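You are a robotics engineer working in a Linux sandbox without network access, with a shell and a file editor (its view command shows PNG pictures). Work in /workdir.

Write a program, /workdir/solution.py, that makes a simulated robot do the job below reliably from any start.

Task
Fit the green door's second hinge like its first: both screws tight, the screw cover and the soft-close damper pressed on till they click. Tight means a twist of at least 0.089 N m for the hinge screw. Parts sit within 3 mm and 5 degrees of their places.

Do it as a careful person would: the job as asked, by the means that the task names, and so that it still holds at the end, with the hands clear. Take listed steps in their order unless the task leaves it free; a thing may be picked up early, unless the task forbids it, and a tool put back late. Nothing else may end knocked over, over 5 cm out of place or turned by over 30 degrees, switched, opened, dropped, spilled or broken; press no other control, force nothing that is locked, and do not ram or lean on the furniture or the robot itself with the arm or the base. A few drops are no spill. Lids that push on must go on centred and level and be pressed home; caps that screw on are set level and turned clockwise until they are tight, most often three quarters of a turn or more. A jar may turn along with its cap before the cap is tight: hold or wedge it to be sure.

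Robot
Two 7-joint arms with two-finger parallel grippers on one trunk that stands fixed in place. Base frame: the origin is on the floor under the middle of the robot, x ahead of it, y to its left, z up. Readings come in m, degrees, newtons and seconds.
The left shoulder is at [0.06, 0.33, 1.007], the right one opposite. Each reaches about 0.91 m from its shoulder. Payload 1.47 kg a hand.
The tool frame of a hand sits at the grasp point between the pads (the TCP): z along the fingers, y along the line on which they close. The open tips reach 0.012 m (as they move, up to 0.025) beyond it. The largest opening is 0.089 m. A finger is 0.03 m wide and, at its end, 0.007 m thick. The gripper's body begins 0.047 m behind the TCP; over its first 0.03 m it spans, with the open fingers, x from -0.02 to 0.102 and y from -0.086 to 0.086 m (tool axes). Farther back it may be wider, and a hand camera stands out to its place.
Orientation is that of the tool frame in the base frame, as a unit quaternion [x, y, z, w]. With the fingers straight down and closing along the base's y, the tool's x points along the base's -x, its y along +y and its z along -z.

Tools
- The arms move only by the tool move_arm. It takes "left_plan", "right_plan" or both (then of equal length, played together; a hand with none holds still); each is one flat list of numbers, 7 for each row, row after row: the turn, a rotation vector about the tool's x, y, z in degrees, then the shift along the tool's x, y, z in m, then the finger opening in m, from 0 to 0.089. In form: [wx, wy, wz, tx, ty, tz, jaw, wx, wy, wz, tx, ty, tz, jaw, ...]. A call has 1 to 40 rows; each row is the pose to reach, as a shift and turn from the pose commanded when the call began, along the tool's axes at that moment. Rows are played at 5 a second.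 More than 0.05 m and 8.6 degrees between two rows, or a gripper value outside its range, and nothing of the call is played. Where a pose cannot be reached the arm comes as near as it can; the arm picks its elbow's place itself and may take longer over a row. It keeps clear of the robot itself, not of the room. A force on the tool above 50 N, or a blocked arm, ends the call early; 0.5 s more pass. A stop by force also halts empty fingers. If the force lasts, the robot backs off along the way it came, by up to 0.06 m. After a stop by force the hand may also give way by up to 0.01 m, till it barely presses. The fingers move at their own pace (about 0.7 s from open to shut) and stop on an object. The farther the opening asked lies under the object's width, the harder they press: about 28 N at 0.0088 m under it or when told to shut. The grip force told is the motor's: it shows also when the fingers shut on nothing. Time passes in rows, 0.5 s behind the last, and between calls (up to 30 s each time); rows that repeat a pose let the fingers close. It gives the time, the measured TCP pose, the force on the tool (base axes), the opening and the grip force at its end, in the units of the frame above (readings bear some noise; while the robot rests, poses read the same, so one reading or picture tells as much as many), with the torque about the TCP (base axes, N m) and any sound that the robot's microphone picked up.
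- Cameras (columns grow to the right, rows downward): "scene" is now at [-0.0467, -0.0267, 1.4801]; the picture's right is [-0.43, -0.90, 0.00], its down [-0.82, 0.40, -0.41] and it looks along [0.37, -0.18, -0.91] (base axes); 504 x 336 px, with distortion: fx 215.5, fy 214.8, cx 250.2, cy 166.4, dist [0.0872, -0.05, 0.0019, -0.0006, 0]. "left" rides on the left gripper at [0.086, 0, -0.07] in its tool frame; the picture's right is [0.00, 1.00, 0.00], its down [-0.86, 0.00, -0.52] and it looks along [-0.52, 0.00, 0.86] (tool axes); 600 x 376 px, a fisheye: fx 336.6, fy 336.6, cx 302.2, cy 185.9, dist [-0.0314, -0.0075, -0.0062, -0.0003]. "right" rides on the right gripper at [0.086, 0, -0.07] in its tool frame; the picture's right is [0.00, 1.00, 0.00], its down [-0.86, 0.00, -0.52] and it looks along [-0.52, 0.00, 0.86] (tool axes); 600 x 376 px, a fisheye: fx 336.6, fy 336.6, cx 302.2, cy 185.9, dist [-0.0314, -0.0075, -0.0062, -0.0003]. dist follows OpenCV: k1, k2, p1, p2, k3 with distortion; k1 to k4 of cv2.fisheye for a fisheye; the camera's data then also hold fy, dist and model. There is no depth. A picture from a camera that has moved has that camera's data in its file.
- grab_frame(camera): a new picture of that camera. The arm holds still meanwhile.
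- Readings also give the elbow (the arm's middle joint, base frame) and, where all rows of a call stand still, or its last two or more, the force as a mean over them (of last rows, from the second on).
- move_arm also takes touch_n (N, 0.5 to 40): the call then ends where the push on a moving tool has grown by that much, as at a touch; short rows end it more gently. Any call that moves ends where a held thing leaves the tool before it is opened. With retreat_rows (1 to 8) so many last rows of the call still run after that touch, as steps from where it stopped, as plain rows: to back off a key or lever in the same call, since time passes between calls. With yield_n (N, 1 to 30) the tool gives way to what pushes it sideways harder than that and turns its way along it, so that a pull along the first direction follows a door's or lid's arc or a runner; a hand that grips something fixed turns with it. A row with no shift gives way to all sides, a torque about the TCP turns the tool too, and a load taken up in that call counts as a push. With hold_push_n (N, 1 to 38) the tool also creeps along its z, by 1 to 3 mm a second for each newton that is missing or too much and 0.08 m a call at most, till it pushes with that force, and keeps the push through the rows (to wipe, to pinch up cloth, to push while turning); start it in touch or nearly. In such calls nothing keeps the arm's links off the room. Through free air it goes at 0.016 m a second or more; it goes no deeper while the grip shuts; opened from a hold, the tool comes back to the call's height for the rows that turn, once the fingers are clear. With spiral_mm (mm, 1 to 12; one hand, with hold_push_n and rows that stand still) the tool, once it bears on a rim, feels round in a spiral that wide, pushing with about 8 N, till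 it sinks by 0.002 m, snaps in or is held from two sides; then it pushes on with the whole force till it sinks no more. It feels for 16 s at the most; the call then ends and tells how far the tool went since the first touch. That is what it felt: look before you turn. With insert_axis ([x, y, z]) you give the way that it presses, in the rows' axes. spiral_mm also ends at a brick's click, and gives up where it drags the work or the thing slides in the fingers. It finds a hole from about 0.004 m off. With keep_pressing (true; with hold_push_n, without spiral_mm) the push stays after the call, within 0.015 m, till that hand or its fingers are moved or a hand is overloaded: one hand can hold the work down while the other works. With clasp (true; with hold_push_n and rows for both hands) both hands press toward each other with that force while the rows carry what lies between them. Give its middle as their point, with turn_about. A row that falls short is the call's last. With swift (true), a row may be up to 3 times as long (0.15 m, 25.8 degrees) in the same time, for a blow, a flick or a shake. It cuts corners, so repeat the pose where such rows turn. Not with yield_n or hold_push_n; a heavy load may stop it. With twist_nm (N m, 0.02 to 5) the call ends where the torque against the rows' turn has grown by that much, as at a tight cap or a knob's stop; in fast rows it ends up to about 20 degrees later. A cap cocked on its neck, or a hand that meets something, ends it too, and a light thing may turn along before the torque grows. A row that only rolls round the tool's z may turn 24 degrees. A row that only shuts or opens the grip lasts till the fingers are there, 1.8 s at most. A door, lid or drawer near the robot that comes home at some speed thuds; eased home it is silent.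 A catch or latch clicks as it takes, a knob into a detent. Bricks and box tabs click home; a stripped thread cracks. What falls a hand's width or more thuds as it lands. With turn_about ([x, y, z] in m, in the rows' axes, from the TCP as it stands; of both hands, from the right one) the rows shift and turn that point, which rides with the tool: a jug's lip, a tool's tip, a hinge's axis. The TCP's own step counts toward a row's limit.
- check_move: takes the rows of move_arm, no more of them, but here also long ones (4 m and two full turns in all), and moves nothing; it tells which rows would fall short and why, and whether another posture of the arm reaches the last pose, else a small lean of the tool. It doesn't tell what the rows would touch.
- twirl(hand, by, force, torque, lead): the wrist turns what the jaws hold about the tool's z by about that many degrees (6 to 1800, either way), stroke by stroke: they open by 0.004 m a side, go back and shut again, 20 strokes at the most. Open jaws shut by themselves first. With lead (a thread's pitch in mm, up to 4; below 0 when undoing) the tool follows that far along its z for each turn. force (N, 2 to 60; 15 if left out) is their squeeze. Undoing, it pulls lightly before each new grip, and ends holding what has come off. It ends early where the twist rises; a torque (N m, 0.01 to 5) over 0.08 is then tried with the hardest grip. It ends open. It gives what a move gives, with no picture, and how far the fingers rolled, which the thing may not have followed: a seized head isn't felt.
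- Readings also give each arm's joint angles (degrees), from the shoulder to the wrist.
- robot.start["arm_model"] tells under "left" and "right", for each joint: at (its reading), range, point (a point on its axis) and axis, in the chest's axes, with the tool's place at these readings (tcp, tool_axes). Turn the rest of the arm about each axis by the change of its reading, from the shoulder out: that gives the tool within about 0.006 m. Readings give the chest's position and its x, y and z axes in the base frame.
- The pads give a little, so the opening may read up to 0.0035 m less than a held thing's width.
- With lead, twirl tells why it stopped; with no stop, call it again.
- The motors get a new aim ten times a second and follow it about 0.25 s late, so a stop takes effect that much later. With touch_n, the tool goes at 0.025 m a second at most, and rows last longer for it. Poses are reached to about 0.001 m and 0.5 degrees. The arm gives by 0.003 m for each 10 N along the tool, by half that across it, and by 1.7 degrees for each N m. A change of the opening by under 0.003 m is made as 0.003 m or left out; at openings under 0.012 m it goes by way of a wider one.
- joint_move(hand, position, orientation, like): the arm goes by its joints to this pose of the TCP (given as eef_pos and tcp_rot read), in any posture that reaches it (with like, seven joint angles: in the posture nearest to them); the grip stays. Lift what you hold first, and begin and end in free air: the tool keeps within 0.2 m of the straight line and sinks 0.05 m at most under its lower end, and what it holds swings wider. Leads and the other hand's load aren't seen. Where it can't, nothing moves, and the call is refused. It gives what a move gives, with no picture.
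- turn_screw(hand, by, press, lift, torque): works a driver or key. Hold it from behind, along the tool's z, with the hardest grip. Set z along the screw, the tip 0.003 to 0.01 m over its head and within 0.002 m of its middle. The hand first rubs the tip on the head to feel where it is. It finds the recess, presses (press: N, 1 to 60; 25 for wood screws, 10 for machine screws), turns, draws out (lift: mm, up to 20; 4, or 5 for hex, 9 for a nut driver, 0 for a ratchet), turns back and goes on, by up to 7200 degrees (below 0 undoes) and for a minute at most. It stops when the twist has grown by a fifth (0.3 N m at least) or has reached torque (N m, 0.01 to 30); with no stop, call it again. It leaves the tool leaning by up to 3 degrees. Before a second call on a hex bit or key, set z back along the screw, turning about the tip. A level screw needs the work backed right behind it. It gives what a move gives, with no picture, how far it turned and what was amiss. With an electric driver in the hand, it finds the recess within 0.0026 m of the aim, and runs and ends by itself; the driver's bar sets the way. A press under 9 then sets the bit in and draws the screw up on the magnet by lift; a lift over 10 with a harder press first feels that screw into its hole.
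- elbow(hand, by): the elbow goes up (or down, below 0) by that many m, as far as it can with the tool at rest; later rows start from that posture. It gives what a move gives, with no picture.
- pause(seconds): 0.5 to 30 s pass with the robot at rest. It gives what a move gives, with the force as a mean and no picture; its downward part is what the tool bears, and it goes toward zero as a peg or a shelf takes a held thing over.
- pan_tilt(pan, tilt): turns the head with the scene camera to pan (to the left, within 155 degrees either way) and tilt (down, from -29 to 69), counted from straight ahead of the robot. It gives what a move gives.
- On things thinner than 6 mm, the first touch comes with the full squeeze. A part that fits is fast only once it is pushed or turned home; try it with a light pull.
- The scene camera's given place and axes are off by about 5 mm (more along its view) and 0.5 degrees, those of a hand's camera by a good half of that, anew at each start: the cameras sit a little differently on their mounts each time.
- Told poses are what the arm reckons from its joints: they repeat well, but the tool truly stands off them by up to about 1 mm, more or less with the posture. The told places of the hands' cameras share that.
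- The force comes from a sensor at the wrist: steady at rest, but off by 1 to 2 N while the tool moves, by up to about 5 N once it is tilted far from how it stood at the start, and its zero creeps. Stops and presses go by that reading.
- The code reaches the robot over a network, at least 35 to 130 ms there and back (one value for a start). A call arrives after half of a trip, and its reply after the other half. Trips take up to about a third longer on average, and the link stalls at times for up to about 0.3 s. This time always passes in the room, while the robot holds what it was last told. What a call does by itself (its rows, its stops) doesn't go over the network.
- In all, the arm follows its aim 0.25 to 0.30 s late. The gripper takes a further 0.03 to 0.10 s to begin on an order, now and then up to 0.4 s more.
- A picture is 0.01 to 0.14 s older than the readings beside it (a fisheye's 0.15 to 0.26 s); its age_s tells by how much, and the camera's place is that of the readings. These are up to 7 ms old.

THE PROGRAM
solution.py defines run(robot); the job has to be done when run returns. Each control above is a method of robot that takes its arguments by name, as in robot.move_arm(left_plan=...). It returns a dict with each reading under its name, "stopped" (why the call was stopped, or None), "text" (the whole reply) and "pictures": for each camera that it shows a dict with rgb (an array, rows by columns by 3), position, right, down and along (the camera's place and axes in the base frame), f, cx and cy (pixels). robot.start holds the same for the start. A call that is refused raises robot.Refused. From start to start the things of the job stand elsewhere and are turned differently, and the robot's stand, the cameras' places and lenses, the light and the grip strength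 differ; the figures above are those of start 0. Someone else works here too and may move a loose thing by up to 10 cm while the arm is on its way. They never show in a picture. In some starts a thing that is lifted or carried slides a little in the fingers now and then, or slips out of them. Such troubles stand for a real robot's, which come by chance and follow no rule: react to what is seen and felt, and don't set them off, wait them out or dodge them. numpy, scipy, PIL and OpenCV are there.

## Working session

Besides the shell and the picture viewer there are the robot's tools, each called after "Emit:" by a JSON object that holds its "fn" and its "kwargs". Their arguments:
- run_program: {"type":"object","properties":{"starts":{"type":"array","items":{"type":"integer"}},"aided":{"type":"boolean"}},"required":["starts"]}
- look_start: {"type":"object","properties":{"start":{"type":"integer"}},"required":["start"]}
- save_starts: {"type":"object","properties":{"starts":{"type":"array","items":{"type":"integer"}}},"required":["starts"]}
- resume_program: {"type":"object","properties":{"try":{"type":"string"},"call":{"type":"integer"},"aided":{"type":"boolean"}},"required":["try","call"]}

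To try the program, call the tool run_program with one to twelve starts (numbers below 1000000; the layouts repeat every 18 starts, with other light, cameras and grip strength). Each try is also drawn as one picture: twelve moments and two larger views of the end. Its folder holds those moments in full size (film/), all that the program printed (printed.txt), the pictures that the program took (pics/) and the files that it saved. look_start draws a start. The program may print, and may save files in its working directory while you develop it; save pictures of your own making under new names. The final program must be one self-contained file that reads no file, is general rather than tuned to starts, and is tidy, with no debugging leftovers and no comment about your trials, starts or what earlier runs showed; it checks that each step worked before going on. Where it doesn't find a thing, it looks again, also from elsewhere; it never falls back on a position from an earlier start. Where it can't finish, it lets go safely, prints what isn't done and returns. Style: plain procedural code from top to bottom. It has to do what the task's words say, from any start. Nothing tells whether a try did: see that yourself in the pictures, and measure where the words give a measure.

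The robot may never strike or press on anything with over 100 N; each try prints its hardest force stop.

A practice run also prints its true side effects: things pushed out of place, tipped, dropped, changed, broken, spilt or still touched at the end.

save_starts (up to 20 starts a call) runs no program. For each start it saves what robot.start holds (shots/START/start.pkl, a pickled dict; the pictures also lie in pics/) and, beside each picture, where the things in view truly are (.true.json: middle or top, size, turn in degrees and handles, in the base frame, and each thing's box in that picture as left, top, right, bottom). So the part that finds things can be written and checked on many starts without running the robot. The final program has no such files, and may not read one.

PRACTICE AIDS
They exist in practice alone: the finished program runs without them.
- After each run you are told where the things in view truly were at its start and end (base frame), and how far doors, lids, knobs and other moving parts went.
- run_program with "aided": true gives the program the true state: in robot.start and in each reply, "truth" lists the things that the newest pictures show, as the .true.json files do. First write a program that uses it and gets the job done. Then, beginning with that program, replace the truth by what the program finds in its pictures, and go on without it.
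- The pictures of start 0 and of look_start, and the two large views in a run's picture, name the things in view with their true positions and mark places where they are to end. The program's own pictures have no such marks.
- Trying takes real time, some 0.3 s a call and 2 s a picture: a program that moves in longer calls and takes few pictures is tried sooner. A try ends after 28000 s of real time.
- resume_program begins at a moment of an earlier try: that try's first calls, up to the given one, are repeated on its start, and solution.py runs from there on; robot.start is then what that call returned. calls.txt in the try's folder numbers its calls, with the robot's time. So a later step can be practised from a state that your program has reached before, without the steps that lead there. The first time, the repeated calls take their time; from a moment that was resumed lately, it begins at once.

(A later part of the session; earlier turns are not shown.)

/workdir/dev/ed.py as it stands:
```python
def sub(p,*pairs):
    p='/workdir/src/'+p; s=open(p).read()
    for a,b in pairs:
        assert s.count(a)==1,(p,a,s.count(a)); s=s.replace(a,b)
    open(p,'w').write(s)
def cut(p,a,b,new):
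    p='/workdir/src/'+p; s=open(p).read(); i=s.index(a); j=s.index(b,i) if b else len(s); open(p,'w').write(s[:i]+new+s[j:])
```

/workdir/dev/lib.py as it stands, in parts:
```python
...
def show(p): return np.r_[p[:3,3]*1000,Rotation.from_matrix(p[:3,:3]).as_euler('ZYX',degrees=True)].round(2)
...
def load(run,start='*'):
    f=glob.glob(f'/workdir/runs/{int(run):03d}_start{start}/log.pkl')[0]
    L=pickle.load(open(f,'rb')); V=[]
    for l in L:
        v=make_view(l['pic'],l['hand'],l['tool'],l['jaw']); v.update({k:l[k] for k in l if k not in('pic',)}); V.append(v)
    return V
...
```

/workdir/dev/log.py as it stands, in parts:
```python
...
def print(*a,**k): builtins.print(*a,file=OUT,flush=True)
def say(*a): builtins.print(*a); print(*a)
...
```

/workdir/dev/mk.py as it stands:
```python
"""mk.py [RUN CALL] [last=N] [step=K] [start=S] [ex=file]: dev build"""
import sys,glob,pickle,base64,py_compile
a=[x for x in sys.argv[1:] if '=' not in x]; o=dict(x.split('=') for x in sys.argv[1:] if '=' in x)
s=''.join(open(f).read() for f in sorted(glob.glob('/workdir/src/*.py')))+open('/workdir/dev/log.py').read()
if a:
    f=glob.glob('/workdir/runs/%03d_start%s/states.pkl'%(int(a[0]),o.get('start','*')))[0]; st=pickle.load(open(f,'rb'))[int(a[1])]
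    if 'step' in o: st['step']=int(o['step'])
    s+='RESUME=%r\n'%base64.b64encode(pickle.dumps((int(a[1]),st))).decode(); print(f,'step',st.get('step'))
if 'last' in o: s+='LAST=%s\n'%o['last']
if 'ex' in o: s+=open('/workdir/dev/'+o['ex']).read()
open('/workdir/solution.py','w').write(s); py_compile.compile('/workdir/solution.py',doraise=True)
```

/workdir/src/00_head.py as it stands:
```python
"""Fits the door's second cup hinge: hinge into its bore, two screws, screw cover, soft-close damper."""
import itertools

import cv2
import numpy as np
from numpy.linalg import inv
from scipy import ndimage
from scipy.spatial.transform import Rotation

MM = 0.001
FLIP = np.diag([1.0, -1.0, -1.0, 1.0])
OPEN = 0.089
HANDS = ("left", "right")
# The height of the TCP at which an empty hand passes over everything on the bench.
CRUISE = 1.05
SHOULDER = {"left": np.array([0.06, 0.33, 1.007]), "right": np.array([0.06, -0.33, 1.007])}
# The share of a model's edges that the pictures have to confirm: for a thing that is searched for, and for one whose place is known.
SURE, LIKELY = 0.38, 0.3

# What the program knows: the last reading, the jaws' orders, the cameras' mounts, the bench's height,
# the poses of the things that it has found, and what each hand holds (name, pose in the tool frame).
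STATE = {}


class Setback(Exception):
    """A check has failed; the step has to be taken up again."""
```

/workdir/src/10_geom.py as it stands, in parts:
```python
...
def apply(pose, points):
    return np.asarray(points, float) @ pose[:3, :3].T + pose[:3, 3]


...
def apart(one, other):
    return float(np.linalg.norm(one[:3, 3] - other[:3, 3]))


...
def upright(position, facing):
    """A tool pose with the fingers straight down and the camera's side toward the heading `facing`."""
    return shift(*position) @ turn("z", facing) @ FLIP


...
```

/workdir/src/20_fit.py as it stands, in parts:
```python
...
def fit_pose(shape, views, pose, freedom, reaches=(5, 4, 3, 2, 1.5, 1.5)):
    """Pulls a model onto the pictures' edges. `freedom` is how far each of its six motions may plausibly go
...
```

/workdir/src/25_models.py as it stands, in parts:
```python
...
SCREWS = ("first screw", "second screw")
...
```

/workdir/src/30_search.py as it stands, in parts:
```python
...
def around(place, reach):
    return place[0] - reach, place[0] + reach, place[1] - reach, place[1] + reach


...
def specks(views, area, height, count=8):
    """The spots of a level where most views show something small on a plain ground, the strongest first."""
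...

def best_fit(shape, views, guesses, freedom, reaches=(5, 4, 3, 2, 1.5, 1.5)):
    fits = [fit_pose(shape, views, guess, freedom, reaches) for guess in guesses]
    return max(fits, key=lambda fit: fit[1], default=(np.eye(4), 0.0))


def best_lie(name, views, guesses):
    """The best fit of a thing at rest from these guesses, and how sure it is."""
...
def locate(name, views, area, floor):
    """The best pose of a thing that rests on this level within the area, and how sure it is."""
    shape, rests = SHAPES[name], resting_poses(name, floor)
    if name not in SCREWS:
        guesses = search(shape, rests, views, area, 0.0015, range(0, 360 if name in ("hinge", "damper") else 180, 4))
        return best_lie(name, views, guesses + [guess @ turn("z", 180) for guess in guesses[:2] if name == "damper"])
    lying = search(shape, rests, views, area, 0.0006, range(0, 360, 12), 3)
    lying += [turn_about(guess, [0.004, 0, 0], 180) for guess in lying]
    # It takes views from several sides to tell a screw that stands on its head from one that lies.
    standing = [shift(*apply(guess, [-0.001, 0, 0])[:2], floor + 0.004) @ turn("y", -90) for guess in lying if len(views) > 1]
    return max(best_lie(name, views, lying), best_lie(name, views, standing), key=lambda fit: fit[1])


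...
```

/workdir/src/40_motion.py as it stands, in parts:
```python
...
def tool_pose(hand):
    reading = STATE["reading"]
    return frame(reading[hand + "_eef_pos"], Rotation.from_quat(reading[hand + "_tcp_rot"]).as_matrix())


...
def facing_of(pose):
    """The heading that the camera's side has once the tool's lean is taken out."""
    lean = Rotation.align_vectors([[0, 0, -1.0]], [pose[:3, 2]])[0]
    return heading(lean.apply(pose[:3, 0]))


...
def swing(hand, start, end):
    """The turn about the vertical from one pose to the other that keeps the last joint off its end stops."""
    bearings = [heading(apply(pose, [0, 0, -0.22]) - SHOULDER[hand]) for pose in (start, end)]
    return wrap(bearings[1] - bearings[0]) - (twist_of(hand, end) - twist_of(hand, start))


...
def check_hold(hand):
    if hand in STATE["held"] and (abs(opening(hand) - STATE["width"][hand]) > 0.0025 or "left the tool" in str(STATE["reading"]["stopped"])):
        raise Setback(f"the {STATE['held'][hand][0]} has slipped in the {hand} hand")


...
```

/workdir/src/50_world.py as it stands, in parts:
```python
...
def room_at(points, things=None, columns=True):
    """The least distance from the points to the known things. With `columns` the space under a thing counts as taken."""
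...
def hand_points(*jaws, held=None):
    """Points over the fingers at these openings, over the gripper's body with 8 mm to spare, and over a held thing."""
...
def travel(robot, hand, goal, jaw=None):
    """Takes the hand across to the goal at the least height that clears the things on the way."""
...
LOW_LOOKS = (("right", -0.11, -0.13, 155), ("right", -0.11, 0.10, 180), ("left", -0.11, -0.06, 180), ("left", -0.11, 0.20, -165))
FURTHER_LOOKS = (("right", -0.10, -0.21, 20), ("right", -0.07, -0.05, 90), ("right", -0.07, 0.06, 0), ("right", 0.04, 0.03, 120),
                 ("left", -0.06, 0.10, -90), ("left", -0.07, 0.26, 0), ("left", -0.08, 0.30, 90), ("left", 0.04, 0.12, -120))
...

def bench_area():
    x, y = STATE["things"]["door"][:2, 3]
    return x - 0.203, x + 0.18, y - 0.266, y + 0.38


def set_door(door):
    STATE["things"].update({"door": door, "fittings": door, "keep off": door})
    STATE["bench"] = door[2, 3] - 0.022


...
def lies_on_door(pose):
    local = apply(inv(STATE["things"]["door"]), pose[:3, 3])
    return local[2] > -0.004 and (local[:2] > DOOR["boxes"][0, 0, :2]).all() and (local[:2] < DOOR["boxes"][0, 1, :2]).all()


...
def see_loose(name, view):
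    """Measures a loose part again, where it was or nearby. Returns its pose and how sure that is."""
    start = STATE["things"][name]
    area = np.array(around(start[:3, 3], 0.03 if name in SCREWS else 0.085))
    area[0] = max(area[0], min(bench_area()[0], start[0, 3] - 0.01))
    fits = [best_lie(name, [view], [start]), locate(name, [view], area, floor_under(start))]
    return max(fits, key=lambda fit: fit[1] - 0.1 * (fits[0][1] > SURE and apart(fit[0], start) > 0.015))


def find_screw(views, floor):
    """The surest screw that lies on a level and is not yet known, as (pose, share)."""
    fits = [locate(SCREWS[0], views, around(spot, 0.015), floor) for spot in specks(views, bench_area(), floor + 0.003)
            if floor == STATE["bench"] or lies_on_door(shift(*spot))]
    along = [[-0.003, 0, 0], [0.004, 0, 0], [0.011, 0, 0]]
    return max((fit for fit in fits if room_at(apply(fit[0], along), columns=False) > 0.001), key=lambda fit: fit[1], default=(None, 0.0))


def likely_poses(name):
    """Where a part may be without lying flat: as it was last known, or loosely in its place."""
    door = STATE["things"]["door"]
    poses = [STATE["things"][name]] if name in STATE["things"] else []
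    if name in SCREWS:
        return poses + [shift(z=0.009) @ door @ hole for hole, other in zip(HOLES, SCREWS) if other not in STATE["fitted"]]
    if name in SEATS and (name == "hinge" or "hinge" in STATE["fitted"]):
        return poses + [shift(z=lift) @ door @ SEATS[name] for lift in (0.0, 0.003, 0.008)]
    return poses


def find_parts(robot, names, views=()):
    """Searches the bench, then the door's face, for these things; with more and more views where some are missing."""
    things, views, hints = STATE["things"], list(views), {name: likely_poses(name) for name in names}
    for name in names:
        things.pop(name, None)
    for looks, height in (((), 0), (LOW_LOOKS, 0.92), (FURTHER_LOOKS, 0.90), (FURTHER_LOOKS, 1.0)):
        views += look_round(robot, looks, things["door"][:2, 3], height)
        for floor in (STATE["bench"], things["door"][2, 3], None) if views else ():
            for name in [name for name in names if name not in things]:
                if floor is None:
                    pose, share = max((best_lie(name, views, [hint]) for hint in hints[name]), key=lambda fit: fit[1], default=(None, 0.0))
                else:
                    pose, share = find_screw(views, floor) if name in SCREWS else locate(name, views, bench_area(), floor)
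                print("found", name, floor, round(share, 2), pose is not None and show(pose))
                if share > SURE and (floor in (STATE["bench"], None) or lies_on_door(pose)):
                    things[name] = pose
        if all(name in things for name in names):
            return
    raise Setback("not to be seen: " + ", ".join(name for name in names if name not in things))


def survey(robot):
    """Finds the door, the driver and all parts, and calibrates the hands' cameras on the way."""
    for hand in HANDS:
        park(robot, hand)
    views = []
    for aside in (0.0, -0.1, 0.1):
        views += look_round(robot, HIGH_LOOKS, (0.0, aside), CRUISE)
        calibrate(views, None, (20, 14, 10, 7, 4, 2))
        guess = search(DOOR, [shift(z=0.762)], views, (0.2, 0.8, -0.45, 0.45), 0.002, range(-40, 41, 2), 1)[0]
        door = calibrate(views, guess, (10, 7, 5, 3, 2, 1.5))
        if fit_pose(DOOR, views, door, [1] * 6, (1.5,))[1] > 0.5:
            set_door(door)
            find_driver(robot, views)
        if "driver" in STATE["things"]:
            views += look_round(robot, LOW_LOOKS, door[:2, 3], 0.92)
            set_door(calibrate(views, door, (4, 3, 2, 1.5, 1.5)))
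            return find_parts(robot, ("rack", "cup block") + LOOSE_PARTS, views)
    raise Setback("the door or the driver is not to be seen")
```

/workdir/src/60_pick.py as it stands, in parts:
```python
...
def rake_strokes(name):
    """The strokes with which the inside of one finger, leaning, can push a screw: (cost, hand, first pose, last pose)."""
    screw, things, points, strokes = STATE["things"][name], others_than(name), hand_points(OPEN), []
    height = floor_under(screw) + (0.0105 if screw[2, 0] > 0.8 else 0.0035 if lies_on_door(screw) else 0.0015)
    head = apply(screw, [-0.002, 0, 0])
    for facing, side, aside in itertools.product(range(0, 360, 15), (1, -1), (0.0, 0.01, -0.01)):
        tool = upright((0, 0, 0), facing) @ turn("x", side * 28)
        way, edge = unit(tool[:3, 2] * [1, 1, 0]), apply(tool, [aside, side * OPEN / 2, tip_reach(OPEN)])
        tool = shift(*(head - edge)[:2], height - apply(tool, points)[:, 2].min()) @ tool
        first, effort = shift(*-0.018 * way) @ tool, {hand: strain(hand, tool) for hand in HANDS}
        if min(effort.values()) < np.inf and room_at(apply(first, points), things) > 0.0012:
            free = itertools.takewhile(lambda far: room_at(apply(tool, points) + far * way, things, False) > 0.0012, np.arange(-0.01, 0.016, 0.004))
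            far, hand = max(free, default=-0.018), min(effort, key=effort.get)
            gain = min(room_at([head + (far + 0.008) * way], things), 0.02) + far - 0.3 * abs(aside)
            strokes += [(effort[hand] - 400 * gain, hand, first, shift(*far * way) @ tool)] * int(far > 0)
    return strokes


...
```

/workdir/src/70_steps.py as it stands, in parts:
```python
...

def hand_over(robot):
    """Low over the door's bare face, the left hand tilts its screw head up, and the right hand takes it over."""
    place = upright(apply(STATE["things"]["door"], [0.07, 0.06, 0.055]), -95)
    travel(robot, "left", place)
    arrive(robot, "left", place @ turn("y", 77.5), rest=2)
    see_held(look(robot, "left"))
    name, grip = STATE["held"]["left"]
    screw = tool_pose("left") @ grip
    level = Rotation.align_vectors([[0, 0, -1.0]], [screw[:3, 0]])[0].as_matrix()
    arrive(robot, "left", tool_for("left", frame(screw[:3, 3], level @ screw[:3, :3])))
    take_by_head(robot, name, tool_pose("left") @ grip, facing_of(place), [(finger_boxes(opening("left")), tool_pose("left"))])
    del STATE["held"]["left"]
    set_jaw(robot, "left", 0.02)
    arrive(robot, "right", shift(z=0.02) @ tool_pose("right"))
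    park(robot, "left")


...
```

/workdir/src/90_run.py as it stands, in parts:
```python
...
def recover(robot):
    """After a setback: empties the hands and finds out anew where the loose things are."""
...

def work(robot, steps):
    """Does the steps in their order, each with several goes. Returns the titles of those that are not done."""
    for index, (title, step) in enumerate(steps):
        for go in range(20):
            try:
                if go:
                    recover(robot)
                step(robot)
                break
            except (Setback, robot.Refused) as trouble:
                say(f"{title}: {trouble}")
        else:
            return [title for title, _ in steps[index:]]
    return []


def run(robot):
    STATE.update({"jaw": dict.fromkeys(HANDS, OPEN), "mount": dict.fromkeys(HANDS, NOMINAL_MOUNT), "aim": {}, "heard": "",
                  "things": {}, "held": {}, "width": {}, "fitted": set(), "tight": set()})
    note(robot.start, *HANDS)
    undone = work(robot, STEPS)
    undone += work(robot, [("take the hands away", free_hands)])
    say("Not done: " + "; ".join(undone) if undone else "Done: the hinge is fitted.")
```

View /workdir/view/a.png

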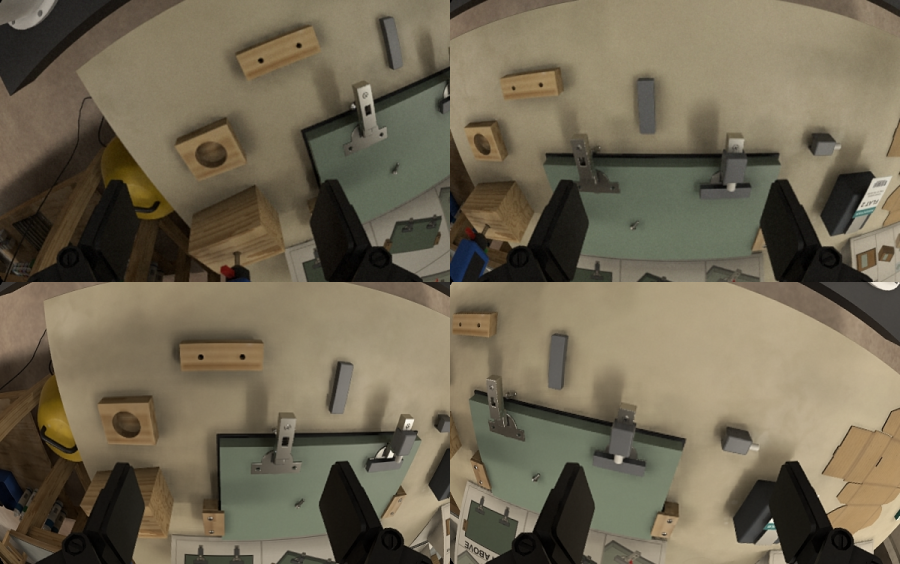

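```bash
cd /workdir/dev && cat > e1.py <<'EOF'
from ed import *
cut('50_world.py','def bench_area(','def set_door(','''def search_area(floor):
    """The part of the bench, or of the door's face, on which loose things may lie."""
    x, y = STATE["things"]["door"][:2, 3]
    return (x - 0.203, x + 0.18, y - 0.266, y + 0.38) if floor == STATE["bench"] else (x - 0.02, x + 0.178, y - 0.066, y + 0.226)


''')
sub('50_world.py',('min(bench_area()[0], start','min(search_area(STATE["bench"])[0], start'))
cut('50_world.py','def find_screw(','def likely_poses(','''def find_screw(views, floor):
    """The surest screw that rests on a level and is not yet known, as (pose, share)."""
    fits = [locate(SCREWS[0], views, around(spot, 0.015), floor) for spot in specks(views, search_area(floor), floor + 0.003)]
    along = [[-0.003, 0, 0], [0.004, 0, 0], [0.011, 0, 0]]
    return surest(fit for fit in fits if room_at(apply(fit[0], along), columns=False) > 0.001)


''')
cut('50_world.py','def find_parts(','def survey(','''def find_part(name, views, hints):
    """The surest pose of a thing: where it is expected, on the bench or on the door's face."""
    fits = [best_lie(name, views, [hint]) for hint in hints]
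    for floor in (STATE["bench"], STATE["things"]["door"][2, 3]):
        if surest(fits)[1] < 0.56 or name in SCREWS and floor == STATE["bench"]:
            pose, share = find_screw(views, floor) if name in SCREWS else locate(name, views, search_area(floor), floor)
            fits.append((pose, share * (floor == STATE["bench"] or lies_on_door(pose))))
    print("found", name, *(round(fit[1], 2) for fit in fits), show(surest(fits)[0]))
    return surest(fits)


def find_parts(robot, names, views=()):
    """Searches for these things, the screws last; with more and more views where some are missing or doubtful."""
    things, views, hints = STATE["things"], list(views), {name: likely_poses(name) for name in names}
    for name in names:
        things.pop(name, None)
    for looks, height, needed in (((), 0, 0.45), (LOW_LOOKS, 0.92, 0.45), (FURTHER_LOOKS, 0.90, SURE), (FURTHER_LOOKS, 1.0, SURE)):
        views += look_round(robot, looks, things["door"][:2, 3], height)
        for name in [name for name in names if name not in things and views]:
            pose, share = find_part(name, views, hints[name])
            if share > needed:
                things[name] = pose
            elif name not in SCREWS:
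                break
        if all(name in things for name in names):
            return
    raise Setback("not to be seen: " + ", ".join(name for name in names if name not in things))


''')
sub('30_search.py',('''def best_fit(shape, views, guesses, freedom, reaches=(5, 4, 3, 2, 1.5, 1.5)):
    fits = [fit_pose(shape, views, guess, freedom, reaches) for guess in guesses]
    return max(fits, key=lambda fit: fit[1], default=(np.eye(4), 0.0))
''','''def surest(fits):
    return max(fits, key=lambda fit: fit[1], default=(np.eye(4), 0.0))


def best_fit(shape, views, guesses, freedom, reaches=(5, 4, 3, 2, 1.5, 1.5)):
    return surest(fit_pose(shape, views, guess, freedom, reaches) for guess in guesses)
'''),('max(best_lie(name, views, lying), best_lie(name, views, standing), key=lambda fit: fit[1])','surest([best_lie(name, views, lying), best_lie(name, views, standing)])'))
sub('60_pick.py',('(0.0, 0.01, -0.01)','(0.0, 0.007, -0.007, 0.013, -0.013)'))
sub('00_head.py',('''    """A check has failed; the step has to be taken up again."""
''','''    """A check has failed; the step has to be taken up again."""


class Slip(Setback):
    """A part has slipped in the fingers or out of them."""
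'''))
sub('40_motion.py',('raise Setback(f"the {STATE[\'held\'][hand][0]} has slipped','raise Slip(f"the {STATE[\'held\'][hand][0]} has slipped'))
cut('90_run.py','def work(','def run(','''def work(robot, steps):
    """Does the steps in their order, each until it is done or the same trouble keeps coming back.
    Returns the titles of those that are not done."""
    for index, (title, step) in enumerate(steps):
        troubles = []
        while True:
            try:
                if troubles:
                    recover(robot)
                step(robot)
                break
            except (Setback, robot.Refused) as trouble:
                say(f"{title}: {trouble}")
                troubles.append(str(trouble))
                if len(troubles) == 30 or (troubles.count(str(trouble)) == 4 and not isinstance(trouble, Slip)):
                    return [title for title, _ in steps[index:]]
    return []


''')
sub('70_steps.py',('''    place = upright(apply(STATE["things"]["door"], [0.07, 0.06, 0.055]), -95)
    travel(robot, "left", place)
''','''    place = upright(apply(STATE["things"]["door"], [0.07, 0.06, 0.055]), -95)
    for stop in way_round_hinges(tool_pose("left"), place):
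        travel(robot, "left", stop)
'''),('''def hand_over(robot):''','''def way_round_hinges(start, place):
    """The stops of a carry onto the door that keeps a screw, should it fall, out of the nooks under the hinges' arms."""
    door, ways = STATE["things"]["door"], [[place]]
    hinges = {"hinge": door, "fittings": door}
    for x, y in ((-0.11, 0.08), (0.06, -0.06), (0.06, 0.22)):
        spot = apply(door, [x, y, 0.055])
        share = 1 / (1 + np.linalg.norm(place[:3, 3] - spot) / np.linalg.norm(spot - start[:3, 3]))
        ways.append([upright(spot, facing_of(start) + share * swing("left", start, place)), place])

    def worth(way):
        path = np.vstack([np.linspace(a[:3, 3], b[:3, 3], 20) for a, b in zip([start] + way, way)])
        length = np.linalg.norm(np.diff(path, axis=0), axis=1).sum()
        return min(room_at(path * [1, 1, 0] + [0, 0, door[2, 3] + 0.01], hinges), 0.035) - 0.1 * length

    return max(ways, key=worth)


def hand_over(robot):'''))
EOF
python3 e1.py; sed -i 's/bench_area()/search_area(STATE["bench"])/' s5.py; grep -n bench_area ../src/*.py; cat > s6.py <<'EOF'
from lib import *
import time
V=load(42,11); I=[i for i in range(len(V)-3) if [w['hand'] for w in V[i:i+4]]==['right','right','left','left'] and all(w['jaw']>.085 and abs(w['tool'][2,3]-.92)<.025 for w in V[i:i+4])]
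for i in I[1:8:2]:
    W=V[i:i+4]; STATE.update(V[i+4]['state']); STATE['things']=dict(V[I[1]-1]['state']['things']); 
    if i==I[1]: STATE['things']=dict(V[I[2]-1]['state']['things'])
    STATE['things'].update(V[6]['state']['things']); t=time.time()
    look_round=lambda *a:[]
    try: find_parts(None,['damper','cover']+list(SCREWS),W)
    except Setback as e: print(e)
    print(time.time()-t)
d=STATE['things']['door']; place=upright(apply(d,[.07,.06,.055]),-95)
for p in ((-.15,-.2),(-.03,-.12),(-.08,-.1),(-.15,0),(-.1,.1),(-.06,.04),(-.14,.3),(-.05,.3),(-.12,.16),(.08,.05),(.1,-.15)):
    print(p,[apply(inv(d),w[:3,3])[:2].round(2) for w in way_round_hinges(upright(apply(d,[*p,.015]),30),place)])
EOF
python3 s6.py
```

```text
found damper 0.61 0.28 0.27 0.24 [370.76 233.39 739.93  89.99   0.18   0.15]
found cover 0.71 0.13 0.11 0.18 [325.4   14.62 739.8   89.53   0.14  -0.02]
found first screw 0.63 0.12 0.13 0.63 [ 291.85 -272.59  744.26 -118.7    12.44    0.28]
found second screw 0.31 0.12 0.13 0.56 [381.62 -57.52 744.04 111.65  12.48   0.79]
6.4177374839782715
found damper 0.69 0.29 0.28 0.23 [370.53 233.38 739.98  90.55   0.33   0.22]
found cover 0.72 0.12 0.19 0.2 [325.37  14.88 739.87  89.48   0.1   -0.03]
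found first screw 0.09 0.13 0.53 0.62 [494.52 -13.91 766.16 144.51  12.46   0.11]
found second screw 0.55 0.09 0.13 0.53 0.23 [381.83 -56.59 744.06 113.1   12.45   1.1 ]
10.755903959274292
found damper 0.66 0.3 0.28 0.24 [370.46 233.26 740.02  90.47   0.21   0.19]
found cover 0.71 0.12 0.11 0.18 [325.19  14.75 739.94  89.51   0.09  -0.03]
found first screw 0.11 0.15 0.57 [381.36 -56.74 744.52 112.15  12.46   0.9 ]
found second screw 0.57 0.11 0.15 0.2 [381.59 -56.76 744.23 113.05  12.44   1.09]
6.263459205627441
found damper 0.67 0.28 0.27 0.23 [370.68 233.21 740.24  90.28   0.22   0.23]
found cover 0.73 0.17 0.22 0.21 [325.22  14.63 740.34  89.48   0.15   0.02]
found first screw 0.11 0.12 0.48 0.64 [494.54 -14.28 766.37 144.68  12.48   0.15]
found second screw 0.31 0.11 0.12 0.48 0.0 [380.85 -57.19 744.33 105.23  12.38   1.99]
8.812559366226196
(-0.15, -0.2) [array([ 0.06, -0.06]), array([0.07, 0.06])]
(-0.03, -0.12) [array([ 0.06, -0.06]), array([0.07, 0.06])]
(-0.08, -0.1) [array([ 0.06, -0.06]), array([0.07, 0.06])]
(-0.15, 0) [array([-0.11,  0.08]), array([0.07, 0.06])]
(-0.1, 0.1) [array([0.07, 0.06])]
(-0.06, 0.04) [array([0.07, 0.06])]
(-0.14, 0.3) [array([-0.11,  0.08]), array([0.07, 0.06])]
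(-0.05, 0.3) [array([0.06, 0.22]), array([0.07, 0.06])]
(-0.12, 0.16) [array([-0.11,  0.08]), array([0.07, 0.06])]
(0.08, 0.05) [array([0.07, 0.06])]
(0.1, -0.15) [array([ 0.06, -0.06]), array([0.07, 0.06])]
```

```bash
cd /workdir/dev && cat > e1.py <<'EOF'
from ed import *
sub('50_world.py',('''    fits = [best_lie(name, views, [hint]) for hint in hints]
''','''    taken = [STATE["things"][other] for other in SCREWS if other in STATE["things"] and name in SCREWS]
    fits = [best_lie(name, views, [hint]) for hint in hints]
    fits = [fit for fit in fits if all(apart(fit[0], pose) > 0.005 for pose in taken)]
'''),(' < 0.56 or name in SCREWS and floor == STATE["bench"]:',' < 0.56:'))
sub('70_steps.py',('''        ways.append([upright(spot, facing_of(start) + share * swing("left", start, place)), place])
''','''        stop = upright(spot, facing_of(start) + share * swing("left", start, place))
        ways += [[stop, place]] * int(room_at(apply(stop, hand_points(0.004))) > 0.012)
'''))
EOF
python3 e1.py; python3 s6.py | tail -22 | cut -c1-90 | grep -v "damper\|cover"; cd ..; python3 dev/mk.py
```

```text
10.698794603347778
found first screw 0.11 0.15 0.57 [381.36 -56.74 744.52 112.15  12.46   0.9 ]
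found second screw 0.11 0.15 0.2 0.64 [494.34 -14.14 766.47 144.64  12.46   0.14]
7.660527944564819
found first screw 0.11 0.12 0.48 0.64 [494.54 -14.28 766.37 144.68  12.48   0.15]
found second screw 0.31 0.11 0.12 0.48 0.0 [380.85 -57.19 744.33 105.23  12.38   1.99]
8.793176651000977
(-0.15, -0.2) [array([ 0.06, -0.06]), array([0.07, 0.06])]
(-0.03, -0.12) [array([ 0.06, -0.06]), array([0.07, 0.06])]
(-0.08, -0.1) [array([ 0.06, -0.06]), array([0.07, 0.06])]
(-0.15, 0) [array([-0.11,  0.08]), array([0.07, 0.06])]
(-0.1, 0.1) [array([0.07, 0.06])]
(-0.06, 0.04) [array([0.07, 0.06])]
(-0.14, 0.3) [array([-0.11,  0.08]), array([0.07, 0.06])]
(-0.05, 0.3) [array([0.06, 0.22]), array([0.07, 0.06])]
(-0.12, 0.16) [array([-0.11,  0.08]), array([0.07, 0.06])]
(0.08, 0.05) [array([0.07, 0.06])]
(0.1, -0.15) [array([ 0.06, -0.06]), array([0.07, 0.06])]
```

Emit:
{"fn": "run_program", "kwargs": {"starts": [4,5,9,11,12,26,27,29,30,33], "aided": true}}

```text
start 4: the program ran to its end; ended at 725 s after 347 calls; force stops 0; side effects: none; picture: runs/043_start4/film.png
truly, at the start (base frame, m): loose cup hinge middle [0.289, -0.24, 0.752], turned 145.0 degrees; hinge screw middle [0.358, -0.037, 0.743], turned 112.0 degrees; hinge screw middle [0.319, -0.027, 0.744], turned -3.0 degrees; hinge screw cover middle [0.231, -0.118, 0.745], turned 104.0 degrees; soft-close damper middle [0.32, 0.157, 0.751], turned 51.0 degrees; electric cross screwdriver middle [0.485, -0.224, 0.899], turned -103.0 degrees; way bar (green end pushed in: it drives in; red: o middle [0.48, -0.223, 0.848], slid to 0.005 (shut -0.005, open 0.005); electric cross screwdriver shaft middle [0.486, -0.224, 0.795], turned to 0.0 degrees (shut 0.0, open 360.0); tool block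 middle [0.486, -0.224, 0.775], turned -103.0 degrees; handover label middle [0.433, 0.335, 0.8], turned -90.0 degrees; label feeder middle [0.474, 0.335, 0.77], turned -90.0 degrees; hinge leaflet middle [0.709, -0.015, 0.873], turned -90.0 degrees
truly, at the end (base frame, m): loose cup hinge middle [0.388, -0.055, 0.767], turned -90.0 degrees; hinge screw middle [0.424, -0.033, 0.76], turned -12.0 degrees; hinge screw middle [0.424, -0.078, 0.76], turned 126.0 degrees; hinge screw cover middle [0.424, -0.055, 0.769], turned 90.0 degrees; soft-close damper middle [0.38, -0.055, 0.785], turned -89.0 degrees; handover box middle [0.357, 0.61, 0.741], turned -90.0 degrees; handover box right outer wall middle [0.357, 0.497, 0.741], turned to -0.0 degrees (shut 90.0, open 0.0); handover box back wall middle [0.438, 0.61, 0.741], turned to -0.0 degrees (shut 90.0, open 0.0); handover box right back ear middle [0.437, 0.507, 0.741], turned to 0.0 degrees (shut 90.0, open 0.0); handover box right wall top middle [0.357, 0.464, 0.741], turned to -0.0 degrees (shut 90.0, open 0.0); handover box right front ear middle [0.278, 0.508, 0.741], turned to -0.0 degrees (shut 90.0, open 0.0); handover box front wall middle [0.276, 0.61, 0.741], turned to 0.0 degrees (shut 90.0, open 0.0); handover box right inner wall middle [0.357, 0.432, 0.741], turned to -0.0 degrees (shut 90.0, open 0.0); handover label middle [0.433, 0.335, 0.8], turned -90.0 degrees; handover box right lid wing middle [0.518, 0.516, 0.741], turned to 0.0 degrees (shut 90.0, open 0.0); handover box lid middle [0.518, 0.61, 0.741], turned to -0.0 degrees (shut 90.0, open 0.0)
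truly, parts that move: way bar (green end pushed in: it drives in; red: o slides from -5 (shut) to 5 (open) mm: 5 at the start, 5 to 5 on the way, 5 at the end; electric cross screwdriver shaft turns from 0 (shut) to 360 (open) degrees: 0 at the start, -2821.7 to 0 on the way, -2821.7 at the end; handover box right outer wall turns from 90 (shut) to 0 (open) degrees: -0 at the start, -0 to -0 on the way, -0 at the end; handover box back wall turns from 90 (shut) to 0 (open) degrees: -0 at the start, -0 to -0 on the way, -0 at the end; handover box right back ear turns from 90 (shut) to 0 (open) degrees: 0 at the start, 0 to 0 on the way, 0 at the end; handover box right wall top turns from 90 (shut) to 0 (open) degrees: -0 at the start, -0 to -0 on the way, -0 at the end; handover box front wall turns from 90 (shut) to 0 (open) degrees: 0 at the start, 0 to 0 on the way, 0 at the end; handover box right front ear turns from 90 (shut) to 0 (open) degrees: -0 at the start, -0 to -0 on the way, -0 at the end
clear the hinge's place: the second screw has slipped in the left hand
clear the hinge's place: the second screw has slipped in the left hand
start the first screw: the first screw has slipped in the left hand
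Done: the hinge is fitted.
== end at call 347 t 725.3

start 5: the program ran to its end; ended at 1278 s after 687 calls; force stops 0; side effects: none; picture: runs/043_start5/film.png
truly, at the start (base frame, m): loose cup hinge middle [0.303, -0.267, 0.752], turned 162.0 degrees; hinge screw middle [0.239, 0.169, 0.743], turned 148.0 degrees; hinge screw middle [0.319, -0.014, 0.743], turned -162.0 degrees; hinge screw cover middle [0.272, 0.161, 0.745], turned -168.0 degrees; soft-close damper middle [0.263, -0.032, 0.751], turned 106.0 degrees; electric cross screwdriver middle [0.501, -0.256, 0.899], turned -91.0 degrees; way bar (green end pushed in: it drives in; red: o middle [0.496, -0.256, 0.848], slid to 0.005 (shut -0.005, open 0.005); electric cross screwdriver shaft middle [0.502, -0.256, 0.795], turned to 0.0 degrees (shut 0.0, open 360.0); tool block middle [0.502, -0.256, 0.775], turned -91.0 degrees; handover label middle [0.433, 0.335, 0.8], turned -90.0 degrees; hinge leaflet middle [0.707, -0.02, 0.873], turned -90.0 degrees; label feeder middle [0.474, 0.335, 0.77], turned -90.0 degrees; handover box right inner wall middle [0.357, 0.432, 0.741], turned to -0.0 degrees (shut 90.0, open 0.0)
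truly, at the end (base frame, m): loose cup hinge middle [0.388, -0.055, 0.767], turned -90.0 degrees; hinge screw middle [0.424, -0.033, 0.76], turned -174.0 degrees; hinge screw middle [0.424, -0.078, 0.76], turned 132.0 degrees; hinge screw cover middle [0.299, 0.111, 0.748], turned 136.0 degrees; soft-close damper middle [0.263, -0.032, 0.751], turned 106.0 degrees; handover box middle [0.357, 0.61, 0.741], turned -90.0 degrees; handover box right outer wall middle [0.357, 0.497, 0.741], turned to -0.0 degrees (shut 90.0, open 0.0); handover box back wall middle [0.438, 0.61, 0.741], turned to -0.0 degrees (shut 90.0, open 0.0); handover box right back ear middle [0.437, 0.507, 0.741], turned to 0.0 degrees (shut 90.0, open 0.0); handover box right wall top middle [0.357, 0.464, 0.741], turned to -0.0 degrees (shut 90.0, open 0.0); handover box front wall middle [0.276, 0.61, 0.741], turned to 0.0 degrees (shut 90.0, open 0.0); handover box right front ear middle [0.278, 0.508, 0.741], turned to -0.0 degrees (shut 90.0, open 0.0); handover box right inner wall middle [0.357, 0.432, 0.741], turned to -0.0 degrees (shut 90.0, open 0.0); handover label middle [0.433, 0.335, 0.8], turned -90.0 degrees; handover box right lid wing middle [0.518, 0.516, 0.741], turned to 0.0 degrees (shut 90.0, open 0.0); handover box lid middle [0.518, 0.61, 0.741], turned to -0.0 degrees (shut 90.0, open 0.0)
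truly, parts that move: way bar (green end pushed in: it drives in; red: o slides from -5 (shut) to 5 (open) mm: 5 at the start, 5 to 5 on the way, 5 at the end; electric cross screwdriver shaft turns from 0 (shut) to 360 (open) degrees: 0 at the start, -3401 to 0 on the way, -3401 at the end; handover box right inner wall turns from 90 (shut) to 0 (open) degrees: -0 at the start, -0 to -0 on the way, -0 at the end; handover box right outer wall turns from 90 (shut) to 0 (open) degrees: -0 at the start, -0 to -0 on the way, -0 at the end; handover box back wall turns from 90 (shut) to 0 (open) degrees: -0 at the start, -0 to -0 on the way, -0 at the end; handover box right back ear turns from 90 (shut) to 0 (open) degrees: 0 at the start, 0 to 0 on the way, 0 at the end; handover box right wall top turns from 90 (shut) to 0 (open) degrees: -0 at the start, -0 to -0 on the way, -0 at the end; handover box front wall turns from 90 (shut) to 0 (open) degrees: 0 at the start, 0 to 0 on the way, 0 at the end
put the driver back: the driver does not go in
press the cover on: the cover has slipped in the right hand
press the cover on: not to be seen: cover
press the cover on: not to be seen: cover
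press the cover on: not to be seen: cover
press the cover on: not to be seen: cover
Not done: press the cover on; press the damper on; look the hinge over
== end at call 686 t 1278.0

start 9: the program ran to its end; ended at 770 s after 373 calls; force stops 0; side effects: none; picture: runs/043_start9/film.png
truly, at the start (base frame, m): loose cup hinge middle [0.359, -0.069, 0.752], turned -92.0 degrees; hinge screw middle [0.381, 0.021, 0.743], turned 129.0 degrees; hinge screw middle [0.403, -0.179, 0.743], turned -163.0 degrees; hinge screw cover middle [0.42, 0.225, 0.745], turned 74.0 degrees; soft-close damper middle [0.348, -0.263, 0.751], turned -39.0 degrees; electric cross screwdriver middle [0.493, -0.276, 0.899], turned -91.0 degrees; way bar (green end pushed in: it drives in; red: o middle [0.488, -0.276, 0.848], slid to 0.005 (shut -0.005, open 0.005); handover label middle [0.483, 0.285, 0.8], turned -90.0 degrees; label feeder middle [0.524, 0.285, 0.77], turned -90.0 degrees; electric cross screwdriver shaft middle [0.494, -0.276, 0.795], turned to 0.0 degrees (shut 0.0, open 360.0); tool block middle [0.494, -0.276, 0.775], turned -91.0 degrees; handover box right inner wall middle [0.407, 0.382, 0.741], turned to -0.0 degrees (shut 90.0, open 0.0); handover box right wall top middle [0.407, 0.414, 0.741], turned to -0.0 degrees (shut 90.0, open 0.0); hinge leaflet middle [0.759, -0.065, 0.873], turned -90.0 degrees; handover box right outer wall middle [0.407, 0.447, 0.741], turned to -0.0 degrees (shut 90.0, open 0.0); handover box right back ear middle [0.487, 0.457, 0.741], turned to 0.0 degrees (shut 90.0, open 0.0)
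truly, at the end (base frame, m): loose cup hinge middle [0.438, -0.105, 0.767], turned -90.0 degrees; hinge screw middle [0.474, -0.128, 0.76], turned -161.0 degrees; hinge screw middle [0.474, -0.083, 0.76], turned -42.0 degrees; hinge screw cover middle [0.474, -0.105, 0.769], turned -90.0 degrees; soft-close damper middle [0.43, -0.105, 0.785], turned -91.0 degrees; handover box middle [0.407, 0.56, 0.741], turned -90.0 degrees; handover box front wall middle [0.326, 0.56, 0.741], turned to 0.0 degrees (shut 90.0, open 0.0); handover box back wall middle [0.488, 0.56, 0.741], turned to -0.0 degrees (shut 90.0, open 0.0); handover box right front ear middle [0.328, 0.458, 0.741], turned to -0.0 degrees (shut 90.0, open 0.0); handover box left front ear middle [0.328, 0.662, 0.741], turned to -0.0 degrees (shut 90.0, open 0.0); handover box right outer wall middle [0.407, 0.447, 0.741], turned to -0.0 degrees (shut 90.0, open 0.0); handover box left outer wall middle [0.407, 0.673, 0.741], turned to -0.0 degrees (shut 90.0, open 0.0); electric cross screwdriver middle [0.495, -0.276, 0.899], turned -91.0 degrees; handover box right back ear middle [0.487, 0.457, 0.741], turned to 0.0 degrees (shut 90.0, open 0.0); handover box left back ear middle [0.487, 0.662, 0.741], turned to 0.0 degrees (shut 90.0, open 0.0); handover box right wall top middle [0.407, 0.414, 0.741], turned to -0.0 degrees (shut 90.0, open 0.0)
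truly, parts that move: way bar (green end pushed in: it drives in; red: o slides from -5 (shut) to 5 (open) mm: 5 at the start, 5 to 5 on the way, 5 at the end; electric cross screwdriver shaft turns from 0 (shut) to 360 (open) degrees: 0 at the start, -2869.5 to 0 on the way, -2869.5 at the end; handover box right inner wall turns from 90 (shut) to 0 (open) degrees: -0 at the start, -0 to -0 on the way, -0 at the end; handover box right wall top turns from 90 (shut) to 0 (open) degrees: -0 at the start, -0 to -0 on the way, -0 at the end; handover box right outer wall turns from 90 (shut) to 0 (open) degrees: -0 at the start, -0 to -0 on the way, -0 at the end; handover box right back ear turns from 90 (shut) to 0 (open) degrees: 0 at the start, 0 to 0 on the way, 0 at the end; handover box front wall turns from 90 (shut) to 0 (open) degrees: 0 at the start, 0 to 0 on the way, 0 at the end; handover box back wall turns from 90 (shut) to 0 (open) degrees: -0 at the start, -0 to -0 on the way, -0 at the end
start the first screw: the first screw has slipped in the left hand
start the first screw: the fingers did not get the first screw
press the cover on: the cover has slipped in the left hand
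Done: the hinge is fitted.
== end at call 373 t 770.2

start 11: the program ran to its end; ended at 645 s after 320 calls; force stops 0; side effects: none; picture: runs/043_start11/film.png
truly, at the start (base frame, m): loose cup hinge middle [0.265, -0.125, 0.756], turned 18.0 degrees; hinge screw middle [0.279, -0.227, 0.743], turned 165.0 degrees; hinge screw middle [0.298, -0.28, 0.743], turned -120.0 degrees; hinge screw cover middle [0.328, -0.01, 0.745], turned 94.0 degrees; soft-close damper middle [0.37, 0.239, 0.751], turned 0.0 degrees; electric cross screwdriver middle [0.483, -0.252, 0.899], turned -82.0 degrees; way bar (green end pushed in: it drives in; red: o middle [0.479, -0.253, 0.848], slid to 0.005 (shut -0.005, open 0.005); electric cross screwdriver shaft middle [0.484, -0.252, 0.795], turned to 0.0 degrees (shut 0.0, open 360.0); tool block middle [0.484, -0.252, 0.775], turned -82.0 degrees; handover label middle [0.433, 0.335, 0.8], turned -90.0 degrees; hinge leaflet middle [0.705, -0.005, 0.873], turned -91.0 degrees; label feeder middle [0.474, 0.335, 0.77], turned -90.0 degrees
truly, at the end (base frame, m): loose cup hinge middle [0.388, -0.055, 0.767], turned -90.0 degrees; hinge screw middle [0.528, -0.191, 0.743], turned -155.0 degrees; hinge screw middle [0.319, -0.242, 0.743], turned 68.0 degrees; hinge screw cover middle [0.324, 0.015, 0.745], turned 180.0 degrees; soft-close damper middle [0.37, 0.239, 0.751], turned 0.0 degrees; handover box middle [0.357, 0.61, 0.741], turned -90.0 degrees; handover box right outer wall middle [0.357, 0.497, 0.741], turned to -0.0 degrees (shut 90.0, open 0.0); handover box back wall middle [0.438, 0.61, 0.741], turned to -0.0 degrees (shut 90.0, open 0.0); handover box right back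 ear middle [0.437, 0.507, 0.741], turned to 0.0 degrees (shut 90.0, open 0.0); handover box right wall top middle [0.357, 0.464, 0.741], turned to -0.0 degrees (shut 90.0, open 0.0); handover box front wall middle [0.276, 0.61, 0.741], turned to 0.0 degrees (shut 90.0, open 0.0); handover box right front ear middle [0.278, 0.508, 0.741], turned to -0.0 degrees (shut 90.0, open 0.0); handover box right inner wall middle [0.357, 0.432, 0.741], turned to -0.0 degrees (shut 90.0, open 0.0); handover label middle [0.433, 0.335, 0.8], turned -90.0 degrees; handover box right lid wing middle [0.518, 0.516, 0.741], turned to 0.0 degrees (shut 90.0, open 0.0); handover box lid middle [0.518, 0.61, 0.741], turned to -0.0 degrees (shut 90.0, open 0.0)
truly, parts that move: way bar (green end pushed in: it drives in; red: o slides from -5 (shut) to 5 (open) mm: 5 at the start, 5 to 5 on the way, 5 at the end; electric cross screwdriver shaft turns from 0 (shut) to 360 (open) degrees: 0 at the start, 0 to 0 on the way, 0 at the end; handover box right outer wall turns from 90 (shut) to 0 (open) degrees: -0 at the start, -0 to -0 on the way, -0 at the end; handover box back wall turns from 90 (shut) to 0 (open) degrees: -0 at the start, -0 to -0 on the way, -0 at the end; handover box right back ear turns from 90 (shut) to 0 (open) degrees: 0 at the start, 0 to 0 on the way, 0 at the end; handover box right wall top turns from 90 (shut) to 0 (open) degrees: -0 at the start, -0 to -0 on the way, -0 at the end; handover box front wall turns from 90 (shut) to 0 (open) degrees: 0 at the start, 0 to 0 on the way, 0 at the end; handover box right front ear turns from 90 (shut) to 0 (open) degrees: -0 at the start, -0 to -0 on the way, -0 at the end
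start the first screw: the first screw cannot be found steadily
start the first screw: the first screw has slipped in the left hand
start the first screw: the first screw has slipped in the left hand
start the first screw: the first screw has slipped in the left hand
start the first screw: there is no room to get at the first screw
start the first screw: there is no room to get at the first screw
start the first screw: there is no room to get at the first screw
start the first screw: there is no room to get at the first screw
Not done: start the first screw; start the second screw; tighten the first screw; tighten the second screw; put the driver back; press the cover on; press the damper on; look the hinge over
== end at call 320 t 645.2

start 12: the program ran to its end; ended at 945 s after 438 calls; force stops 0; side effects: none; picture: runs/043_start12/film.png
truly, at the start (base frame, m): loose cup hinge middle [0.317, -0.281, 0.756], turned 100.0 degrees; hinge screw middle [0.33, -0.068, 0.743], turned 113.0 degrees; hinge screw middle [0.369, -0.203, 0.743], turned 156.0 degrees; hinge screw cover middle [0.255, -0.164, 0.745], turned 67.0 degrees; soft-close damper middle [0.284, 0.05, 0.751], turned 87.0 degrees; electric cross screwdriver middle [0.508, -0.296, 0.899], turned -60.0 degrees; way bar (green end pushed in: it drives in; red: o middle [0.504, -0.298, 0.848], slid to 0.005 (shut -0.005, open 0.005); electric cross screwdriver shaft middle [0.509, -0.295, 0.795], turned to 0.0 degrees (shut 0.0, open 360.0); handover label middle [0.433, 0.285, 0.8], turned -90.0 degrees; tool block middle [0.509, -0.295, 0.775], turned -60.0 degrees; label feeder middle [0.474, 0.285, 0.77], turned -90.0 degrees; hinge leaflet middle [0.706, -0.095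, 0.873], turned -92.0 degrees; handover box right inner wall middle [0.357, 0.382, 0.741], turned to -0.0 degrees (shut 90.0, open 0.0)
truly, at the end (base frame, m): loose cup hinge middle [0.388, -0.105, 0.767], turned -90.0 degrees; hinge screw middle [0.424, -0.128, 0.76], turned -137.0 degrees; hinge screw middle [0.424, -0.083, 0.76], turned 164.0 degrees; hinge screw cover middle [0.316, -0.067, 0.745], turned 123.0 degrees; soft-close damper middle [0.284, 0.05, 0.751], turned 87.0 degrees; handover box middle [0.357, 0.56, 0.741], turned -90.0 degrees; handover box back wall middle [0.438, 0.56, 0.741], turned to -0.0 degrees (shut 90.0, open 0.0); handover box front wall middle [0.276, 0.56, 0.741], turned to 0.0 degrees (shut 90.0, open 0.0); electric cross screwdriver middle [0.507, -0.297, 0.899], turned -61.0 degrees; handover box left outer wall middle [0.357, 0.673, 0.741], turned to -0.0 degrees (shut 90.0, open 0.0); handover box right outer wall middle [0.357, 0.447, 0.741], turned to -0.0 degrees (shut 90.0, open 0.0); handover box left back ear middle [0.437, 0.662, 0.741], turned to 0.0 degrees (shut 90.0, open 0.0); handover box right back ear middle [0.437, 0.457, 0.741], turned to 0.0 degrees (shut 90.0, open 0.0); handover box lid middle [0.518, 0.56, 0.741], turned to -0.0 degrees (shut 90.0, open 0.0); handover box left front ear middle [0.278, 0.662, 0.741], turned to -0.0 degrees (shut 90.0, open 0.0); handover box right front ear middle [0.278, 0.458, 0.741], turned to -0.0 degrees (shut 90.0, open 0.0)
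truly, parts that move: way bar (green end pushed in: it drives in; red: o slides from -5 (shut) to 5 (open) mm: 5 at the start, 5 to 5 on the way, 5 at the end; electric cross screwdriver shaft turns from 0 (shut) to 360 (open) degrees: 0 at the start, -2851.6 to 0 on the way, -2851.6 at the end; handover box right inner wall turns from 90 (shut) to 0 (open) degrees: -0 at the start, -0 to -0 on the way, -0 at the end; handover box back wall turns from 90 (shut) to 0 (open) degrees: -0 at the start, -0 to -0 on the way, -0 at the end; handover box front wall turns from 90 (shut) to 0 (open) degrees: 0 at the start, 0 to 0 on the way, 0 at the end; handover box left outer wall turns from 90 (shut) to 0 (open) degrees: -0 at the start, -0 to -0 on the way, -0 at the end; handover box right outer wall turns from 90 (shut) to 0 (open) degrees: -0 at the start, -0 to -0 on the way, -0 at the end; handover box left back ear turns from 90 (shut) to 0 (open) degrees: 0 at the start, 0 to 0 on the way, 0 at the end
seat the hinge: the hinge has slipped in the left hand
press the cover on: there is no room to take the cover
press the cover on: there is no room to take the cover
press the cover on: there is no room to take the cover
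press the cover on: there is no room to take the cover
Not done: press the cover on; press the damper on; look the hinge over
== end at call 438 t 945.0

start 26: the program ran to its end; ended at 459 s after 225 calls; force stops 0; side effects: none; picture: runs/043_start26/film.png
truly, at the start (base frame, m): loose cup hinge middle [0.314, -0.354, 0.752], turned 172.0 degrees; hinge screw middle [0.33, -0.124, 0.743], turned 151.0 degrees; hinge screw middle [0.355, -0.052, 0.743], turned -152.0 degrees; hinge screw cover middle [0.392, -0.206, 0.745], turned -37.0 degrees; soft-close damper middle [0.361, 0.066, 0.751], turned -172.0 degrees; electric cross screwdriver middle [0.495, -0.331, 0.899], turned -113.0 degrees; way bar (green end pushed in: it drives in; red: o middle [0.49, -0.33, 0.848], slid to 0.005 (shut -0.005, open 0.005); electric cross screwdriver shaft middle [0.495, -0.332, 0.795], turned to 0.0 degrees (shut 0.0, open 360.0); tool block middle [0.496, -0.332, 0.775], turned -113.0 degrees; handover label middle [0.483, 0.235, 0.8], turned -90.0 degrees; label feeder middle [0.524, 0.235, 0.77], turned -90.0 degrees; hinge leaflet middle [0.759, -0.115, 0.873], turned -90.0 degrees; handover box right inner wall middle [0.407, 0.332, 0.741], turned to -0.0 degrees (shut 90.0, open 0.0); handover box right wall top middle [0.407, 0.364, 0.741], turned to -0.0 degrees (shut 90.0, open 0.0); handover box right outer wall middle [0.407, 0.397, 0.741], turned to -0.0 degrees (shut 90.0, open 0.0); handover box right back ear middle [0.487, 0.407, 0.741], turned to 0.0 degrees (shut 90.0, open 0.0)
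truly, at the end (base frame, m): loose cup hinge middle [0.437, -0.156, 0.763], turned -88.0 degrees; hinge screw middle [0.33, -0.124, 0.743], turned 151.0 degrees; hinge screw middle [0.355, -0.052, 0.743], turned -152.0 degrees; hinge screw cover middle [0.392, -0.206, 0.745], turned -37.0 degrees; soft-close damper middle [0.361, 0.066, 0.751], turned -172.0 degrees; electric cross screwdriver middle [0.495, -0.331, 0.899], turned -113.0 degrees; handover box middle [0.407, 0.51, 0.741], turned -90.0 degrees; handover box left outer wall middle [0.407, 0.623, 0.741], turned to -0.0 degrees (shut 90.0, open 0.0); handover box front wall middle [0.326, 0.51, 0.741], turned to 0.0 degrees (shut 90.0, open 0.0); handover box left front ear middle [0.328, 0.612, 0.741], turned to -0.0 degrees (shut 90.0, open 0.0); handover box left wall top middle [0.407, 0.656, 0.741], turned to -0.0 degrees (shut 90.0, open 0.0); way bar (green end pushed in: it drives in; red: o middle [0.49, -0.33, 0.848], slid to 0.005 (shut -0.005, open 0.005); handover box left back ear middle [0.487, 0.612, 0.741], turned to 0.0 degrees (shut 90.0, open 0.0); handover box back wall middle [0.488, 0.51, 0.741], turned to -0.0 degrees (shut 90.0, open 0.0); handover box left inner wall middle [0.407, 0.688, 0.741], turned to -0.0 degrees (shut 90.0, open 0.0); handover box right front ear middle [0.328, 0.408, 0.741], turned to -0.0 degrees (shut 90.0, open 0.0)
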